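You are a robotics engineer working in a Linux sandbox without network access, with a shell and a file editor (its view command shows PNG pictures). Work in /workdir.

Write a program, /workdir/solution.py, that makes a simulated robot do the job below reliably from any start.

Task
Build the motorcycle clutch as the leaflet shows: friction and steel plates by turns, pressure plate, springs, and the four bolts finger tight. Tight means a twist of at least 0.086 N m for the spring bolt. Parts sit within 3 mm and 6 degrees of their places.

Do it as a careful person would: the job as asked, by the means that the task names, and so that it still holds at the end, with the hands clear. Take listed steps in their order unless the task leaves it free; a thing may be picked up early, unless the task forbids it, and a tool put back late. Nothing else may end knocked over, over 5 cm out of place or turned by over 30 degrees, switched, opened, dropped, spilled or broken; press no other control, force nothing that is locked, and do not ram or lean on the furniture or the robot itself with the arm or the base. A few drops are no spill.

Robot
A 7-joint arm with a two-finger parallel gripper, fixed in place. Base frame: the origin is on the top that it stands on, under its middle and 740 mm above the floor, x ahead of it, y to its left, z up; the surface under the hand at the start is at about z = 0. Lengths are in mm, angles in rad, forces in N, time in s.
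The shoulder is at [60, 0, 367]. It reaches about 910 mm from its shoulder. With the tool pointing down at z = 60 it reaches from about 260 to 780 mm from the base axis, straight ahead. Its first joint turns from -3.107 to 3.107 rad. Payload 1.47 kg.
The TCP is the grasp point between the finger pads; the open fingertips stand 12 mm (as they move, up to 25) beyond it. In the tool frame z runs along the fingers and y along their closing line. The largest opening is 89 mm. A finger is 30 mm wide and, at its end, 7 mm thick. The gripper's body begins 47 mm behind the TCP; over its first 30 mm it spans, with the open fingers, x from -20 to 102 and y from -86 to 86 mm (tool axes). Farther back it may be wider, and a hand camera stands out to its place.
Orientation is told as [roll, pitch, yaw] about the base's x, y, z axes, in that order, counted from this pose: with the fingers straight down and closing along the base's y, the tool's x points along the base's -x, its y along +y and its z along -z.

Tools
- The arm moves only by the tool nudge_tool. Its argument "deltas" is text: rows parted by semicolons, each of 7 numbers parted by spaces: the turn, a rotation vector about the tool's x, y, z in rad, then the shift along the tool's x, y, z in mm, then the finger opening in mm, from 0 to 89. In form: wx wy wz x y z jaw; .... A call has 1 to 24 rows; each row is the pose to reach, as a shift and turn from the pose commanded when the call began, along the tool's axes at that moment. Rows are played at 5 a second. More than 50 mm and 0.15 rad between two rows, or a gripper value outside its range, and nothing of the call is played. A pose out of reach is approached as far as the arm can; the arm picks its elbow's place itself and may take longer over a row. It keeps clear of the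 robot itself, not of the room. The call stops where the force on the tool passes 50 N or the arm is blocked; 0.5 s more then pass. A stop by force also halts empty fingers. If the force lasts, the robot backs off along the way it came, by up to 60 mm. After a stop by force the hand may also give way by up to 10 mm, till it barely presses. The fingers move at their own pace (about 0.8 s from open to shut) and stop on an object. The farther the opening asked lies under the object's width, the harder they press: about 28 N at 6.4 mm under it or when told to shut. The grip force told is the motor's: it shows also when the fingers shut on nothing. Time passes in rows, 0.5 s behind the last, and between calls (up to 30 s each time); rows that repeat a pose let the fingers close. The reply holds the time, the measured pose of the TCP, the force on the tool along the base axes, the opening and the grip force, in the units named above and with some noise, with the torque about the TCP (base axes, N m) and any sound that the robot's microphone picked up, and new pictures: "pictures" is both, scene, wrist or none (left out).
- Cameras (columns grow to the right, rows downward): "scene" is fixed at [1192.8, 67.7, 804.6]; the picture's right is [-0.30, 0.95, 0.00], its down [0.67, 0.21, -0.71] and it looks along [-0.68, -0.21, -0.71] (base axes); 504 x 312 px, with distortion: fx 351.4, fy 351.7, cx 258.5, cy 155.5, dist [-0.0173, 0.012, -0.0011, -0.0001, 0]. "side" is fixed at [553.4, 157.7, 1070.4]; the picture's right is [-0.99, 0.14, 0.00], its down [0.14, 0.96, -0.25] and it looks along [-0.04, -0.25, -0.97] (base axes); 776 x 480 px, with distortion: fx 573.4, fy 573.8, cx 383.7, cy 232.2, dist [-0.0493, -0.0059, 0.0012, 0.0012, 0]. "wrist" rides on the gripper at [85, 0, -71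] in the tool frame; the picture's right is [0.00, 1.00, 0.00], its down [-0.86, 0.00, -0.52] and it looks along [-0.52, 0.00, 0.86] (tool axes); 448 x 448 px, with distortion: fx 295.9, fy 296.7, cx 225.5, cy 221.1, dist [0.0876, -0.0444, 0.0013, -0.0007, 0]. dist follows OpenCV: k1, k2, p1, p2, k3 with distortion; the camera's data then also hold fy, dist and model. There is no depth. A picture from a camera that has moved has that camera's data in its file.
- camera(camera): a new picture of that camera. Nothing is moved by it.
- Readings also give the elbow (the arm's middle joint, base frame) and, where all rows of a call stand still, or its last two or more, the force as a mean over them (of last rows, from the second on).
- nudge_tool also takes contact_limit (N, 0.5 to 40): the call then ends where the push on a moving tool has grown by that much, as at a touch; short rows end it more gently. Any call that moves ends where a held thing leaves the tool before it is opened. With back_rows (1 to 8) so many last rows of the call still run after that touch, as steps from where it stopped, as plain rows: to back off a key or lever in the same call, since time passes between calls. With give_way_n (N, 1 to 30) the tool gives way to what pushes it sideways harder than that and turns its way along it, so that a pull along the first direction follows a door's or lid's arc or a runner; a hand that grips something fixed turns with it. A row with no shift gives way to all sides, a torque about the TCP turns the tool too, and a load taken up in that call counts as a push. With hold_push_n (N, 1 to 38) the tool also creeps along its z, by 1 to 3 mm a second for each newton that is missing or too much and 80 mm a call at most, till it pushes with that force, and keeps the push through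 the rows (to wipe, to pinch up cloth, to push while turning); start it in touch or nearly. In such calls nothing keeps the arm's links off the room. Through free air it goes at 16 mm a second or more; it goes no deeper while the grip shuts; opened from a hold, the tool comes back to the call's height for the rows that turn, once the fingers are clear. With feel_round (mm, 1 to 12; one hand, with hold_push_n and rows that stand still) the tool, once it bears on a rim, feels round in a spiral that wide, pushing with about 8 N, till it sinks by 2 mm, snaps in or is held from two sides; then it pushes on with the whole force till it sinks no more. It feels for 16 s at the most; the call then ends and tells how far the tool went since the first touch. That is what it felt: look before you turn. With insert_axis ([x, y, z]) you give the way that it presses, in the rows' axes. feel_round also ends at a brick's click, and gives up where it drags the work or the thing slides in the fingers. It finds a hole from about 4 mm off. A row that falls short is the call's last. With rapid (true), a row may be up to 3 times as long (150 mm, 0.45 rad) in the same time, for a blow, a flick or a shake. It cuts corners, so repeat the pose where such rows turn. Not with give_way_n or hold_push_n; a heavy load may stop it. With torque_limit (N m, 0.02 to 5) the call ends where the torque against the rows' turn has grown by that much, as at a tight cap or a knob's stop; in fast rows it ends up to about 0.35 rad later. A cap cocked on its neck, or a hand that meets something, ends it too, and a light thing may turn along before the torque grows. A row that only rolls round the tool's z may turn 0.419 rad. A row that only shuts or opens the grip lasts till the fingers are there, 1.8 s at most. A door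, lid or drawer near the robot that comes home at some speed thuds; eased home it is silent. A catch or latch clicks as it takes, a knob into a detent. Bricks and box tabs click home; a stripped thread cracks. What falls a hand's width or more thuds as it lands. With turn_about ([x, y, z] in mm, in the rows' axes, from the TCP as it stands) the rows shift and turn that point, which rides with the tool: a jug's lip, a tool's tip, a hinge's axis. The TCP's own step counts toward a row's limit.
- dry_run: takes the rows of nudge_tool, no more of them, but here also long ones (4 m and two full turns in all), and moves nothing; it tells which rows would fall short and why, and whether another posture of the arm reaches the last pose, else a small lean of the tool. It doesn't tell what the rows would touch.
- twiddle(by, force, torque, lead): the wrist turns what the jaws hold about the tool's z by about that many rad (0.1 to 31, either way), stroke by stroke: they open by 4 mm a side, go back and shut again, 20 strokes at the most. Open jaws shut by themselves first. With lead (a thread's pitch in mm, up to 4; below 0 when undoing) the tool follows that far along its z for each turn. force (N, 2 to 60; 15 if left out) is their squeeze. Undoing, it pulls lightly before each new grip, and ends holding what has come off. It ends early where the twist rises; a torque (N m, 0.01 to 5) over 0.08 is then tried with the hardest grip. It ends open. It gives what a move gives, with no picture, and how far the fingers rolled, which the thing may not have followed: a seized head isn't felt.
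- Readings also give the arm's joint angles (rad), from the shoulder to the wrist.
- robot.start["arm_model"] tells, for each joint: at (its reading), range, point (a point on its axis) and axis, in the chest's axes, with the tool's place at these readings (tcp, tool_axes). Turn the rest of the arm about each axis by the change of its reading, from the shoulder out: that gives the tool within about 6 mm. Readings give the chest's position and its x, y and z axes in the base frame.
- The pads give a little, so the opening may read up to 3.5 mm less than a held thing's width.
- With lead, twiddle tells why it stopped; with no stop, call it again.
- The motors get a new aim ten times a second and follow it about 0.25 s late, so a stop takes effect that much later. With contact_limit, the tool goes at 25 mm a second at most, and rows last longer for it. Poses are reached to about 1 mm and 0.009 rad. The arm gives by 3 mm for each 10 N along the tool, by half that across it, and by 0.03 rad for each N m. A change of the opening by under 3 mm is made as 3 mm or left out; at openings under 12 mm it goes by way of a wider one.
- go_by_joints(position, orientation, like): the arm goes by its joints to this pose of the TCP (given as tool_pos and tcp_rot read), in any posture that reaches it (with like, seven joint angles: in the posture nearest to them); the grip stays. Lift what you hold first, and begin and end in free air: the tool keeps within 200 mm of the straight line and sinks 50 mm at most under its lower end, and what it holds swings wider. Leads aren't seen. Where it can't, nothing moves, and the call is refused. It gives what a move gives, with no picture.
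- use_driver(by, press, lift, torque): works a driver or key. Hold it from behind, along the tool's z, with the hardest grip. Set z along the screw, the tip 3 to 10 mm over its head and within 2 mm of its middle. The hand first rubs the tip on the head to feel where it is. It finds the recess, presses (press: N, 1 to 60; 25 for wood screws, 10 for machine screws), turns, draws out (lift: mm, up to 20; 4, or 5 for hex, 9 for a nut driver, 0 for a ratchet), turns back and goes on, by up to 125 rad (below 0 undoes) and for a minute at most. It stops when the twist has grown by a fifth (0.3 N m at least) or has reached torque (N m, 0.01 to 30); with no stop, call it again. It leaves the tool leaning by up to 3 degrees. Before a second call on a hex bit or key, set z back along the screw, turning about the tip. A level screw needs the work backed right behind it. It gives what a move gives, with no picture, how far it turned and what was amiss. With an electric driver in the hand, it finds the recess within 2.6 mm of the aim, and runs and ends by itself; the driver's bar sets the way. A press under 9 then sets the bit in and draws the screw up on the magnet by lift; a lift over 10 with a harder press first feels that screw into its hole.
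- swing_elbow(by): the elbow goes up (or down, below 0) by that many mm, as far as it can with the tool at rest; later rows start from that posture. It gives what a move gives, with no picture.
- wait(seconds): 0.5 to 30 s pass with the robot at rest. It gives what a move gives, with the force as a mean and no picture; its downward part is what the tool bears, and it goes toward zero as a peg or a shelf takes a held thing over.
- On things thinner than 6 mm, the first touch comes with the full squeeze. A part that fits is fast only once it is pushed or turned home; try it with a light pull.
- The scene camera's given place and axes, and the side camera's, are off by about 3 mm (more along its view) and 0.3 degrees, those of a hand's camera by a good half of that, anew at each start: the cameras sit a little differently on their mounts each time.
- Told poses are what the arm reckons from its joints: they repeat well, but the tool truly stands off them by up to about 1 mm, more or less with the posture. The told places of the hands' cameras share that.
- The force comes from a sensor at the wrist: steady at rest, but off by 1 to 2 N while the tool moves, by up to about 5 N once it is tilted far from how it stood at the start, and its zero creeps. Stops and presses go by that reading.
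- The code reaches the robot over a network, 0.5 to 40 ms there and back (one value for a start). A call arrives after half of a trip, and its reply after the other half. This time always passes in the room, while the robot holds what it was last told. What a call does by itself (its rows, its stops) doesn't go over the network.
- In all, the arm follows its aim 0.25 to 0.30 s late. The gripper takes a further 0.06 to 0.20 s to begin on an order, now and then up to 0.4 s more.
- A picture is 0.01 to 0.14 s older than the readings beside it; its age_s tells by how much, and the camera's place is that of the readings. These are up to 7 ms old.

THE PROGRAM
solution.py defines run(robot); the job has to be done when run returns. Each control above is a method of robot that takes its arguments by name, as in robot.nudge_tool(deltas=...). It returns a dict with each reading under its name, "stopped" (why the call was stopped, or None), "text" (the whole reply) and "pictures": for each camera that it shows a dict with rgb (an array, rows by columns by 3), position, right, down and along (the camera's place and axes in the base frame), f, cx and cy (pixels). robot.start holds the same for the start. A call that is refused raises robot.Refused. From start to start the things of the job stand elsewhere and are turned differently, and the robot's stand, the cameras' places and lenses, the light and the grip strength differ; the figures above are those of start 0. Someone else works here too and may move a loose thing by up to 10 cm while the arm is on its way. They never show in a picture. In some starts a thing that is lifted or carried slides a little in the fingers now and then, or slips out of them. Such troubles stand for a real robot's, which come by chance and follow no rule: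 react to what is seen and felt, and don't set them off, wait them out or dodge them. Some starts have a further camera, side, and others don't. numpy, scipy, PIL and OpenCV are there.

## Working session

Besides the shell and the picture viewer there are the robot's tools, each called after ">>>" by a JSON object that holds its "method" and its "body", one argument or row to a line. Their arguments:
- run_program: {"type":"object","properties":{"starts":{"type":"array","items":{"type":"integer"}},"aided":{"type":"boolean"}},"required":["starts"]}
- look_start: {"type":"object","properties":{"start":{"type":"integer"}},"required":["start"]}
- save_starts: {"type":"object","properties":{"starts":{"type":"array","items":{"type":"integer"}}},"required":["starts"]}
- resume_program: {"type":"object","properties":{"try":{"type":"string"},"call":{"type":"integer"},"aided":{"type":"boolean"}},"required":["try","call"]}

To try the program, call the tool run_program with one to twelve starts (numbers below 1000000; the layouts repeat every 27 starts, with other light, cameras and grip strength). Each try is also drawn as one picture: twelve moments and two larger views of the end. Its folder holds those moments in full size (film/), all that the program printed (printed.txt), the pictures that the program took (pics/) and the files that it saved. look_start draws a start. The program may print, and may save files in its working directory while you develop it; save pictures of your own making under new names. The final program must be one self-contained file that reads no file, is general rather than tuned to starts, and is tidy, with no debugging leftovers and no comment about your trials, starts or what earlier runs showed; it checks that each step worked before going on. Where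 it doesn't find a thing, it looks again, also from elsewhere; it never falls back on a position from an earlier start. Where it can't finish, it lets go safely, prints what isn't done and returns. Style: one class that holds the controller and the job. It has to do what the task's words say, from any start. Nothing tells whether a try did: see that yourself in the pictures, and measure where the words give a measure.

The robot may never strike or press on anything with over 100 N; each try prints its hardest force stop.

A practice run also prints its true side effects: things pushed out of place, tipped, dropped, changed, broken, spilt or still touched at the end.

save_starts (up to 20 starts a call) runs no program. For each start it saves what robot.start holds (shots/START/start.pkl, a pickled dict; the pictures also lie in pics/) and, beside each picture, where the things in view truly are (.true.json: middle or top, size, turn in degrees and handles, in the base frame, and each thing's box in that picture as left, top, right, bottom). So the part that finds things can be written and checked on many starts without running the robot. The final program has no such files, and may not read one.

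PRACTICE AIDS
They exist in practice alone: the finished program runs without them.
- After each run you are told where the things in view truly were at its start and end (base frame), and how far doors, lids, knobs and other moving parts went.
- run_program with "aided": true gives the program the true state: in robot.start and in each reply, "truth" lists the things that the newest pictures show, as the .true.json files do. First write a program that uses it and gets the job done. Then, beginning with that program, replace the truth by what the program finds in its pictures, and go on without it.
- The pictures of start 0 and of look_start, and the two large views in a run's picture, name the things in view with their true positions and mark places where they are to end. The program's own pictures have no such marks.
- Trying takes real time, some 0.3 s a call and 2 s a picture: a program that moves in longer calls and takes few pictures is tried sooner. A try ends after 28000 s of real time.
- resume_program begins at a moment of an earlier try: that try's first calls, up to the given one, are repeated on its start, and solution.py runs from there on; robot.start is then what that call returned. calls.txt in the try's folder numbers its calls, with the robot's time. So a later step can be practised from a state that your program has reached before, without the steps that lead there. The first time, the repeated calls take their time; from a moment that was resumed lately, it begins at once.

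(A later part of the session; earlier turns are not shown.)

```bash
cd /workdir; ls; wc -l src/*.py dev/tail.py; cat dev/mk; cat src/a_geometry.py
```

```text
__pycache__
dev
pics
runs
shots
solution.py
src
start0
v
  262 src/a_geometry.py
  193 src/b_vision.py
  109 src/c_detect.py
   65 src/d_plan.py
  428 src/e_job.py
   77 dev/tail.py
 1134 total
#!/bin/sh
cd /workdir; cat src/*.py dev/tail.py > solution.py; python3 -m py_compile solution.py
"""Builds a motorcycle clutch: plates by turns, pressure plate, springs and bolts.

Lengths are in mm and angles in rad. A pose is a 4 x 4 matrix. A thing has a kind and a
pose; its kind gives the edges by which it is seen and the solids that the hand avoids.
"""
from functools import lru_cache
from itertools import product
from types import SimpleNamespace as Record

import cv2
import numpy as np
from numpy import pi
from numpy.linalg import inv, norm
from scipy.spatial.transform import Rotation

X, Y, Z = np.eye(3)


# ---------------------------------------------------------------- geometry

def frame(shift=(0, 0, 0), turn=(0, 0, 0)):
    pose = np.eye(4)
    pose[:3, :3] = cv2.Rodrigues(np.array(turn, float))[0]
    pose[:3, 3] = shift
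    return pose


def spin(turn):
    return frame(turn=turn)


def carry(pose, points):
    return np.asarray(points, float) @ pose[:3, :3].T + pose[:3, 3]


def offset(start, end):
    """Shift and turn from one pose to another, along the axes of the first."""
    step = inv(start) @ end
    return np.r_[step[:3, 3], Rotation.from_matrix(step[:3, :3]).as_rotvec()]


def moved(pose, step):
    return pose @ frame(step[:3], step[3:])


def tilt(pose):
    """Angle between a pose's z and the vertical, whichever end is up."""
    return np.arccos(min(1.0, abs(pose[2, 2])))


def heading(vector):
    return np.arctan2(vector[1], vector[0])


def tube(inner, outer, low, high, x=0, y=0):
    return [x, y, 0, 0, inner or -1e3, outer, low, high]


def box(x0, x1, y0, y1, low, high):
    return [(x0 + x1) / 2, (y0 + y1) / 2, abs(x1 - x0) / 2, abs(y1 - y0) / 2, -1e3, 0, low, high]


def distance(points, thing):
    """Signed distance of each point from a thing's solids."""
    local = carry(inv(thing.pose), points)[..., None, :]
    x, y, half_x, half_y, inner, outer, low, high = thing.kind.solids.T

    def join(a, b):
        return np.hypot(np.maximum(a, 0), np.maximum(b, 0)) + np.minimum(np.maximum(a, b), 0)

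    radius = join(abs(local[..., 0] - x) - half_x, abs(local[..., 1] - y) - half_y)
    return join(np.maximum(radius - outer, inner - radius),
                np.maximum(local[..., 2] - high, low - local[..., 2])).min(-1)


# An edge is a row of points, each with its direction and a flag: seen only as an outline.

def arc(radius, z, count, span=(0, 2 * pi), x=0, outline=0):
    a = span[0] + (span[1] - span[0]) * (np.arange(count) + 0.5) / count
    return np.c_[x + radius * np.cos(a), radius * np.sin(a), 0 * a + z,
                 -np.sin(a), np.cos(a), 0 * a, 0 * a + outline]


def line(start, end, count, outline=0):
    way = np.subtract(end, start)
    points = start + (np.arange(count)[:, None] + 0.5) / count * way
    return np.c_[points, np.tile([*way / norm(way), outline], (count, 1))]


def around(count, *edges, first=0):
    edges = np.vstack(edges)
    turns = [spin(Z * (first + 2 * pi * k / count)) for k in range(count)]
    return np.vstack([np.c_[carry(t, edges[:, :3]), carry(t, edges[:, 3:6]), edges[:, 6]]
                      for t in turns])


def both_sides(start, end, count):
    edge = line(start, end, count)
    return np.vstack([edge, edge * [1, -1, 1, 1, -1, 1, 1]])


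def kind(name, solids, *edges, order=1, layer='colour'):
    """A kind of thing; order is the number of turns about its z in which it looks the same."""
    solids = np.array(solids, float)
    size = np.max(norm(abs(solids[:, :2]) + solids[:, 2:4], axis=1) + solids[:, 5])
    return Record(name=name, solids=solids, size=np.hypot(size, abs(solids[:, 6:]).max()),
                  edges=np.vstack(edges) if edges else None, order=order, layer=layer)


def thing(of_kind, pose):
    return Record(kind=of_kind, pose=pose, quality=0.0)


def gaps(points, things):
    """Each point's distance from the nearest of the things; exact up to 30 mm."""
    least = np.full(points.shape[:-1], 30.0)
    for other in things:
        near = norm(points - other.pose[:3, 3], axis=-1) < other.kind.size + 30
        if near.any():
            least[near] = np.minimum(least[near], distance(points[near], other))
    return least


# ---------------------------------------------------------------- the parts

BOARD, POST_TOP = 6, 97
POSTS = [27 * np.array([np.cos(a), np.sin(a), 0]) for a in pi / 4 + pi / 2 * np.arange(4)]

BASKET = kind(
    'basket',
    [box(-70, 70, -70, 70, 0, 8), tube(0, 77, 0, 40), tube(57.5, 63.6, 0, 73.7), tube(0, 41, 0, 70)]
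    + [tube(0, 5.2, 0, POST_TOP, *post[:2]) for post in POSTS],
    around(8, arc(63.6, 73.7, 6, (0.19, 0.6)), arc(60, 73.7, 6, (0.19, 0.6)),
           both_sides([60, 10.1, 73.7], [62, 10.1, 73.7], 1)),
    around(4, arc(3, POST_TOP + 0.2, 10, x=27), first=pi / 4),
    around(6, line([9.1, -4.2, 71.3], [9.1, 4.2, 71.3], 4)), order=2)
FRICTION = kind(
    'friction plate', [tube(44.4, 56.3, -1.5, 1.5)],
    around(24, *(arc(radius, 1.5, 2, (0.05, 0.21)) for radius in (44.6, 56)),
           both_sides([49, 0.9, 1.5], [52, 0.9, 1.5], 1)),
    around(8, line([62.7, -5, 1.2], [62.7, 5, 1.2], 3),
           both_sides([57.5, 6, 1.2], [62, 6, 1.2], 3)), order=8)
STEEL = kind(
    'steel plate', [tube(42.5, 56.3, -1, 1)],
    arc(56.3, 1, 64),
    around(8, arc(42.5, 1, 6, (0.14, 0.645)), line([39.2, -2.7, 1], [39.2, 2.7, 1], 3),
           both_sides([39.7, 3.5, 1], [41.7, 3.5, 1], 2)), order=8)
PRESSURE = kind(
    'pressure plate', [tube(0, 56, -9.5, 0), tube(0, 10.4, 0, 13.5)],
    arc(56, 0, 64), arc(10.4, 13.5, 16), around(4, arc(6, 0, 12, x=27), first=pi / 4), order=4)
SPRING = kind(
    'spring', [tube(0, 8.1, -10.5, 10.5)],
    around(36, line([8.1, 0, -9.5], [8.1, 0, 9.5], 6, outline=1)),
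    arc(7.8, 10.4, 24, outline=1), arc(7.8, -10.4, 24, outline=1), layer='blue')
BOLT = kind(
    'bolt', [tube(0, 2.8, -10.6, 0), tube(0, 9.4, 0, 2), tube(0, 6, 2, 11)],
    around(6, line([6, -3, 11], [6, 3, 11], 3), line([6, 3.5, 3], [6, 3.5, 10], 3)),
    arc(9.4, 2, 24), arc(9.4, 0, 24, outline=1), arc(2.8, -10.6, 8, outline=1),
    around(12, line([2.8, 0, -10], [2.8, 0, -1], 4, outline=1)), order=6)
STAND = kind('stand', [box(-160, 140, -125, 205, 70, 100), tube(0, 75, 100, 430, x=60),
                       tube(0, 45, 100, 900, -100, 170)])
RAILS = kind('rails', [box(-70, 70, side * 26.5, side * 32.5, 0, 15.5) for side in (1, -1)])
LEAFLET = kind('room of the leaflet', [box(-330, 330, -450, -108 - z / 4, z, z + 40) for z in range(0, 280, 40)])
RINGS, SMALL = (FRICTION, STEEL), (SPRING, BOLT)
PLATES = (FRICTION, STEEL, PRESSURE)


# ---------------------------------------------------------------- the hand

CAMERA = np.array([85, 0, -71])
GAZE = np.array([-0.519, 0, 0.855])


def fingertip(opening):
    """How far the fingertips stand beyond the TCP."""
    return np.interp(opening, [0, 12, 30, 50, 70, 89], [25.1, 26, 25.9, 23.7, 19.7, 13.1])


def finger_boxes(opening):
    tip, gap = fingertip(opening), opening / 2
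    return [(-half, half, side * (gap + inner), side * (gap + outer), tip - back, tip - front)
            for half, inner, outer, back, front in
            [(15, 0, 7, 13, 0), (15, 0, 12.5, 38, 13), (15, 2, 24, 58, 38), (7, 12, 44, 90, 48)]
            for side in (1, -1)]


@lru_cache(None)
def hand_points(opening):
    """Points on the surface of the fingers, the gripper's body, its camera and the wrist."""
    body = [(-24, 32, -54, 54, -150, -45), (30, 85, -6, 6, -128, -88),
            (76, 112, -15, 15, -100, -64), (-39, 39, -39, 39, -290, -120)]
    points = []
    for limits, pitch in zip(finger_boxes(opening) + body, [4, 4, 7, 7, 11, 11, 15, 15, 15, 20, 12, 30]):
        axes = [np.linspace(a, b, int(abs(b - a) / pitch) + 2) for a, b in np.reshape(limits, (3, 2))]
        points += [p for p in product(*axes) if any(v in (a[0], a[-1]) for v, a in zip(p, axes))]
    return np.array(points)


def grasp_pose(point, closing, up, lean, shift, depth, opening):
    """The hand with a point between its pads: depth from their tips and shift from their middle."""
    pose = frame(point)
    pose[:3, :3] = np.c_[np.cross(up, closing), closing, -up]
    return pose @ spin(lean) @ frame([-shift, 0, depth - fingertip(opening)])


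def view_pose(target, range_, yaw, lean):
    """The hand with its camera aimed at a target; at a lean of 0.55 it looks straight down."""
    pose = spin(Z * yaw) @ spin(Y * (lean + pi))
    return frame(target - carry(pose, CAMERA + GAZE * range_)) @ pose


# ---------------------------------------------------------------- the arm

def make_arm(start):
    model, chest = start['arm_model'], np.array(start['chest position'], float)
    left, _, right = np.linalg.svd(np.transpose(model['tool_axes']))
    tool = frame(model['tcp'] + chest)
    tool[:3, :3] = left @ right
    axes = np.array(model['axis'])
    return Record(at=np.array(model['at']), points=model['point'] + chest, tool=tool,
                  axes=axes / norm(axes, axis=1, keepdims=True), limits=np.transpose(model['range']))


def arm_pose(arm, angles):
    """The hand's pose, and each joint's place and axis."""
    pose, points, axes = np.eye(4), [], []
    for point, axis, change in zip(arm.points, arm.axes, angles - arm.at):
        points.append(carry(pose, point))
        axes.append(pose[:3, :3] @ axis)
        step = spin(axis * change)
        step[:3, 3] = point - step[:3, :3] @ point
        pose = pose @ step
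    return pose @ arm.tool, np.array(points), np.array(axes)


def arm_angles(arm, goal):
    """Joint angles for a pose, elbow up and as near to a plane as can be; None if out of reach."""
    azimuth = heading(goal[:3, 3] - goal[:3, 2] * 250 - arm.points[0])
    rest = np.array([azimuth, 0.3, 0, 2, 0, 0.8, azimuth - heading(goal[:3, 1]) - pi / 2])
    low, high = arm.limits + [[0.08], [-0.08]]
    low[3], low[6], high[6] = 0.55, -np.inf, np.inf
    angles = rest
    for pull in (3e-3, 1e-6):
        pulls = pull * np.array([0.5, 0, 1, 0, 0.5, 0, 0])
        for _ in range(25):
            pose, points, axes = arm_pose(arm, angles)
            error = np.r_[(goal - pose)[:3, 3] / 300, cv2.Rodrigues(goal[:3, :3] @ pose[:3, :3].T)[0].ravel()]
            slopes = np.c_[np.cross(axes, pose[:3, 3] - points) / 300, axes]
            stiff = 1e-3 + 10 * ((angles <= low) | (angles >= high))
            step = np.linalg.solve(slopes @ slopes.T + np.diag(pulls + stiff), slopes @ error + pulls * (rest - angles))
            angles = np.clip(angles + step * min(1, 0.4 / abs(step).max()), low, high)
            if abs(step).max() < 3e-3:
                break
    angles[6] = (angles[6] + pi) % (2 * pi) - pi
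    return angles if norm(error) < 3e-3 and all(abs(angles[[2, 4, 6]]) < [1, 2, 2.95]) else None


def arm_strain(angles):
    """A cost for postures that are twisted or near a joint's limit."""
    excess = [abs(angles[2]) - 0.2, abs(angles[4]) / 2 - 0.4, abs(angles[6]) - 2.4,
              0.9 - angles[3], 3 * (angles[3] - 2.9)]
    return 8 * np.maximum(excess, 0).sum()
```

```bash
cd /workdir; cat src/b_vision.py src/c_detect.py
```

```text
# ---------------------------------------------------------------- pictures

FAINT = 4.0
MOUNT_SLACK = np.array([1.1, 1.1, 2, 0.0018, 0.0018, 0.0018])


def project(view, points):
    local = (np.asarray(points, float) - view.pose[:3, 3]) @ view.pose[:3, :3]
    depth = np.maximum(local[..., 2], 1)
    x, y = np.clip(local[..., 0] / depth, -1.2, 1.2), np.clip(local[..., 1] / depth, -1.2, 1.2)
    k1, k2, p1, p2, k3 = view.lens
    r2 = x * x + y * y
    gain = 1 + r2 * (k1 + r2 * (k2 + r2 * k3))
    return np.stack([x * gain + 2 * p1 * x * y + p2 * (r2 + 2 * x * x),
                     y * gain + 2 * p2 * x * y + p1 * (r2 + 2 * y * y)], -1) * view.focal + view.centre


def sample(image, pixels):
    flat = np.float32(pixels).reshape(-1, pixels.shape[-2], 2)
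    values = cv2.remap(image, flat, None, cv2.INTER_LINEAR)
    return values.reshape(pixels.shape[:-1] + image.shape[2:])


def blur(image, width):
    return cv2.GaussianBlur(image, (0, 0), width)


def disc(radius):
    return cv2.getStructuringElement(cv2.MORPH_ELLIPSE, (2 * radius + 1,) * 2)


def unit_slopes(image):
    """Each channel's slopes, scaled so that together they are near 1 on any clear edge."""
    slopes = np.array([cv2.Sobel(image, -1, *order, scale=1 / 8).reshape(*image.shape[:2], -1)
                       for order in ((1, 0), (0, 1))])
    return slopes / np.sqrt((slopes ** 2).sum((0, 3), keepdims=True) + FAINT ** 2)


def edge_field(image):
    """Each pixel's edge direction as a doubled angle."""
    dx, dy = unit_slopes(image)
    return blur(np.dstack([(dx * dx - dy * dy).sum(2), 2 * (dx * dy).sum(2)]), 1.0)


def make_view(picture, hand, opening, mount, white):
    """A picture with its camera, and with a mask of what the fingers leave in sight."""
    left, _, right = np.linalg.svd(np.c_[picture['right'], picture['down'], picture['along']])
    told = frame(picture['position'])
    told[:3, :3] = left @ right
    rgb = blur(np.float32(picture['rgb'] / white), 0.7)
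    blueness = np.sqrt(rgb[..., 2]) - np.sqrt(rgb[..., 1])
    blueness = blur(cv2.morphologyEx(np.clip(blueness, -0.7, 2.6), cv2.MORPH_CLOSE, disc(4)), 0.7)
    blue = np.clip((rgb[..., 2] / (rgb[..., 1] + 5) - 1.35) * 4, 0, 1)
    dark = np.clip((130 - rgb.mean(2)) / 50, 0, 1) * np.exp(-np.log(rgb + 8).var(2) / 0.004)
    wood = (rgb[..., 0] > rgb[..., 1]) & (rgb[..., 1] > 1.28 * rgb[..., 2])
    view = Record(told=told, pose=moved(told, mount), hand=hand, rgb=rgb,
                  focal=np.array([picture['f'], picture.get('fy', picture['f'])]),
                  centre=np.array([picture['cx'], picture['cy']]),
                  lens=picture.get('dist', np.zeros(5)), tints={'spring': blue, 'bolt': dark, 'wood': np.float32(wood)},
                  layers={'colour': np.sqrt(rgb) @ np.float32([[8, 36, 0], [8, -36, 16], [8, 0, -16]]),
                          'blue': 25 * blueness})
    view.fields = {name: edge_field(image) for name, image in view.layers.items()}
    free = np.ones(rgb.shape[:2], np.uint8)
    for limits in finger_boxes(opening):
        corners = project(view, carry(hand, list(product(*np.reshape(limits, (3, 2))))))
        cv2.fillConvexPoly(free, cv2.convexHull(np.int32(corners.round())), 0)
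    view.free = np.float32(cv2.erode(free, disc(3), borderValue=0))
    return view


def hidden(view, points, others):
    """Which points lie behind other things."""
    rays = points[:, None] + towards(view, points)[:, None] * np.arange(3, 140, 3.0)[:, None]
    return gaps(rays, others).min(1) < 0


def in_sight(view, points, others=()):
    return (sample(view.free, project(view, points)) > 0.99) & ~hidden(view, points, others)


def towards(view, points):
    way = view.pose[:3, 3] - points
    return way / norm(way, axis=-1, keepdims=True)


def visible_edges(part, view, others):
    edges = part.kind.edges
    points = carry(part.pose, edges[:, :3])
    steps = np.array([-9, -6, -4, -2.5, -1.2, 1.2, 2.5, 4, 6, 9, 12, 16])
    inside = distance(points[:, None] + towards(view, points)[:, None] * steps[:, None], part) < -0.12
    covered = (inside & ((steps > 0) | (edges[:, 6:] > 0))).any(1)
    return edges[~covered & in_sight(view, points, others)]


def edge_pixels(view, pose, edges):
    """Where edge points fall in a picture, and the normals there, for one pose or a stack."""
    turn, shift = np.swapaxes(pose[..., :3, :3], -1, -2), pose[..., None, :3, 3]
    pixels = project(view, edges[:, :3] @ turn + shift)
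    along = project(view, (edges[:, :3] + 0.2 * edges[:, 3:6]) @ turn + shift) - pixels
    return pixels, along[..., ::-1] * [1, -1] / (norm(along, axis=-1, keepdims=True) + 1e-9)


def agreement(field, pixels, normals):
    x, y = normals[..., 0], normals[..., 1]
    values = sample(field, pixels)
    return values[..., 0] * (x * x - y * y) + values[..., 1] * 2 * x * y


def nearest_edges(image, pixels, normals, reach):
    """Looks along each normal for an edge; gives its place and a weight."""
    steps = np.arange(-reach - 1, reach + 1.01, 0.5)
    across = pixels[:, None] + normals[:, None] * steps[:, None]
    along = (normals[:, ::-1] * [1, -1])[:, None]
    profile = sum(sample(image, across + k * along) for k in (-1, 0, 1)) / 3
    profile = profile.reshape(len(pixels), len(steps), -1)
    slope, steps = norm(profile[:, 2:] - profile[:, :-2], axis=2), steps[2:-2]
    before, at, after = slope[:, :-2], slope[:, 1:-1], slope[:, 2:]
    peaks = (at >= before) * (at > after) * at
    best = np.arange(len(pixels)), np.argmax(peaks * np.exp(-(steps / reach) ** 2), axis=1)
    between = 0.25 * (before - after)[best] / np.minimum((before - 2 * at + after)[best], -1e-6)
    shift = steps[best[1]] + np.clip(between, -0.5, 0.5)
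    return pixels + normals * shift[:, None], np.clip((peaks[best] - 2) / 8, 0, 1)


def sightings(part, views, others):
    found = [(view, visible_edges(part, view, others)) for view in views]
    return [(view, edges) for view, edges in found if len(edges) >= 10]


def quality(part, seen, poses):
    """How well the pictures bear out each pose: 0 for clutter, near 1 for a clear match."""
    total = sum(agreement(view.fields[part.kind.layer], *edge_pixels(view, poses, edges)).sum(-1)
                for view, edges in seen)
    return total / (sum(len(edges) for _, edges in seen) + 30)


def solve(misfit, values, scale, rounds):
    """Robust least squares, with a unit spring that draws each value to zero."""
    unit = np.eye(len(values))
    for _ in range(rounds):
        errors = misfit(values)
        slopes = np.array([misfit(values + 1e-3 * axis) - errors for axis in unit]) * 1e3
        weighted = slopes / (1 + (errors / scale) ** 2)
        values = values - np.linalg.solve(weighted @ slopes.T + unit, weighted @ errors + values)
    return values


def match_edges(part, seen, reach):
    matches = []
    for view, edges in seen:
        pixels, normals = edge_pixels(view, part.pose, edges)
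        targets, weights = nearest_edges(view.layers[part.kind.layer], pixels, normals, reach)
        matches.append((view, edges[:, :3], targets, normals * weights[:, None]))
    return matches


def edge_errors(pose, matches):
    return np.concatenate([((project(view, carry(pose, points)) - targets) * normals).sum(1)
                           for view, points, targets, normals in matches])


def refine(part, views, slack, others=()):
    """Fits a pose to the edges near it; slack is the doubt in each of its shifts and turns."""
    start, step = part.pose, np.zeros(6)
    seen = sightings(part, views, others)
    part = thing(part.kind, start)
    for reach in (3, 2, 1.5, 1.5) if seen else ():
        matches = match_edges(part, seen, reach)
        step = solve(lambda v: edge_errors(moved(start, v * slack), matches), step, 0.6, 3)
        part.pose = moved(start, step * slack)
    part.quality = quality(part, seen, part.pose)
    return part


def search(part, views, slack, others=(), count=400):
    """The pose within about slack of the given one that the pictures bear out best."""
    seen, chance = sightings(part, views, others), np.random.default_rng(0)
    if not seen:
        return thing(part.kind, part.pose)
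    steps = np.zeros((1, 6))
    for spread in (1, 0.4, 0.2, 0.1):
        noise = chance.uniform(-spread, spread, (count, 6)) * slack
        steps = np.vstack([steps, steps[np.arange(count) % len(steps)] + noise])
        poses = np.tile(np.eye(4), (len(steps), 1, 1))
        poses[:, :3, :3], poses[:, :3, 3] = Rotation.from_rotvec(steps[:, 3:]).as_matrix(), steps[:, :3]
        scores = quality(part, seen, part.pose @ poses)
        best = np.argsort(-scores)[:12]
        steps = steps[best]
    found = thing(part.kind, moved(part.pose, steps[0]))
    found.quality = scores[best[0]]
    return found


# ---------------------------------------------------------------- finding things

def from_above(view, z, pitch):
    """A grid of points on the plane at height z, and the pixel that shows each."""
    eye, gaze = view.pose[:3, 3], view.pose[:3, 2]
    depth = min((z - eye[2]) / min(gaze[2], -0.3), 700)
    steps = np.arange(-depth, depth, pitch)
    x, y = np.meshgrid(*((eye + gaze * depth)[:2, None] + steps))
    grid = np.dstack([x, y, 0 * x + z])
    return grid, project(view, grid)


def peaks(view, score, grid, least, radius, others):
    """The best few tops of a score that no other thing hides."""
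    tops = (score > least) & (score >= cv2.dilate(score, np.ones((2 * radius + 1,) * 2)))
    spots = grid[tops][np.argsort(-score[tops])]
    return spots[~hidden(view, spots, others)][:8]


def round_spots(view, z, radii, others=(), pitch=1.5):
    """Middles of what looks like circles with these radii."""
    grid, pixels = from_above(view, z, pitch)
    dx, dy = unit_slopes(blur(sample(view.layers['colour'], pixels), 1)) * sample(view.free, pixels)[..., None]
    x, y = np.meshgrid(*[np.arange(-50, 51) * pitch] * 2)
    score, angle = 0, np.arctan2(y, x)
    for radius in radii:
        weight = np.exp(-((np.hypot(x, y) - radius) / 2) ** 2)
        outward = cv2.filter2D(dx, -1, weight * np.cos(angle)) + cv2.filter2D(dy, -1, weight * np.sin(angle))
        score += norm(outward, axis=2) / weight.sum()
    return peaks(view, score, grid, 0.45, 14, others)


def best_of(parts):
    return max(parts, key=lambda part: part.quality, default=None)


def find_basket(view):
    """The likeliest basket in a picture, taken to stand on the bench."""
    found = []
    for spot in round_spots(view, 72, (10, 64)):
        start = thing(BASKET, frame(spot * [1, 1, 0]))
        start = search(start, [view], [3, 3, 0, 0, 0, pi / 8])
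        found += [refine(thing(BASKET, start.pose @ spin(Z * k * pi / 4)), [view], [2, 2, 0, 0, 0, 0.05])
                  for k in range(4)]
    return best_of(found)


def calibrate(basket, views):
    """Fits the basket and the wrist camera's true mount to views from all round."""
    slack = np.array([6, 6, 0.1, 0, 0, 0.02])
    fits = [refine(search(basket, [view], slack), [view], slack) for view in views]

    def adopt(values):
        for view in views:
            view.pose = moved(view.told, values[6:] * MOUNT_SLACK)
        return moved(basket.pose, values[:6] * slack)

    values = np.zeros(12)
    for reach in (2, 2, 2, 1.5, 1.5):
        matches = [match for fit, view in zip(fits, views)
                   for match in match_edges(fit, sightings(fit, [view], ()), reach)]
        values = solve(lambda v: edge_errors(adopt(v), matches), values, reach / 3, 5)
        fits = [thing(BASKET, adopt(values))] * len(views)
    return refine(fits[0], views, slack), values[6:] * MOUNT_SLACK


LYING = np.array([2, 2, 2, 0.03, 0.03, 0.03])
LOOSE = np.array([4, 4, 4, 0.1, 0.1, 0.1])


def find_plates(views, kinds, z=18, others=()):
    """Plates of these kinds at about that height, each as the kind that fits it best."""
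    found = []
    for spot in (spot for view in views for spot in round_spots(view, z, (44, 56), others)):
        if all(norm(spot - part.pose[:3, 3]) > 25 for part in found):
            guesses = [search(thing(of_kind, frame(spot)), views, [3, 3, 3, 0.04, 0.04, pi / of_kind.order],
                              others) for of_kind in kinds]
            found.append(best_of(refine(guess, views, LYING, others) for guess in guesses))
    return found


def tinted_spots(view, of_kind, z, others):
    """Middles of small blots in a spring's or a bolt's colour."""
    grid, pixels = from_above(view, z, 1.0)
    tint = sample(view.tints[of_kind.name] * view.free, pixels)
    return peaks(view, blur(tint, 5) - blur(tint, 12), grid, 0.17, 8, others)


def fit_small(of_kind, spot, views, others):
    """The spring or bolt near a spot: standing, leaning or lying."""
    if of_kind is SPRING:
        attitudes = [(0, 0), *product([0.6], np.arange(4) / 2), *product([pi / 2], np.arange(6) / 6)]
    else:
        attitudes = [(0, 0), (pi, 0), *product([0.5], np.arange(6) / 3), *product([1.94], np.arange(12) / 6)]
    slack = np.array([6, 6, 6, 0.3, 0.3, pi / 6 * (of_kind is BOLT)])
    guesses = [search(thing(of_kind, frame(spot - 2 * Z, Z * pi * way) @ spin(Y * lean)), views, slack, others, 250)
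               for lean, way in attitudes]
    guesses.sort(key=lambda guess: -guess.quality)
    return best_of(refine(search(guess, views, slack / 2, others), views, slack / 2, others)
                   for guess in guesses[:4])


def ground(views, points):
    """The height of the bench under points, or of the wooden boards that lie on it."""
    level = points * [1, 1, 0] + BOARD * Z
    wood = [sample(view.tints['wood'] * view.free, project(view, level)) for view in views]
    return BOARD * (np.max(wood, 0) > 0.3)
```

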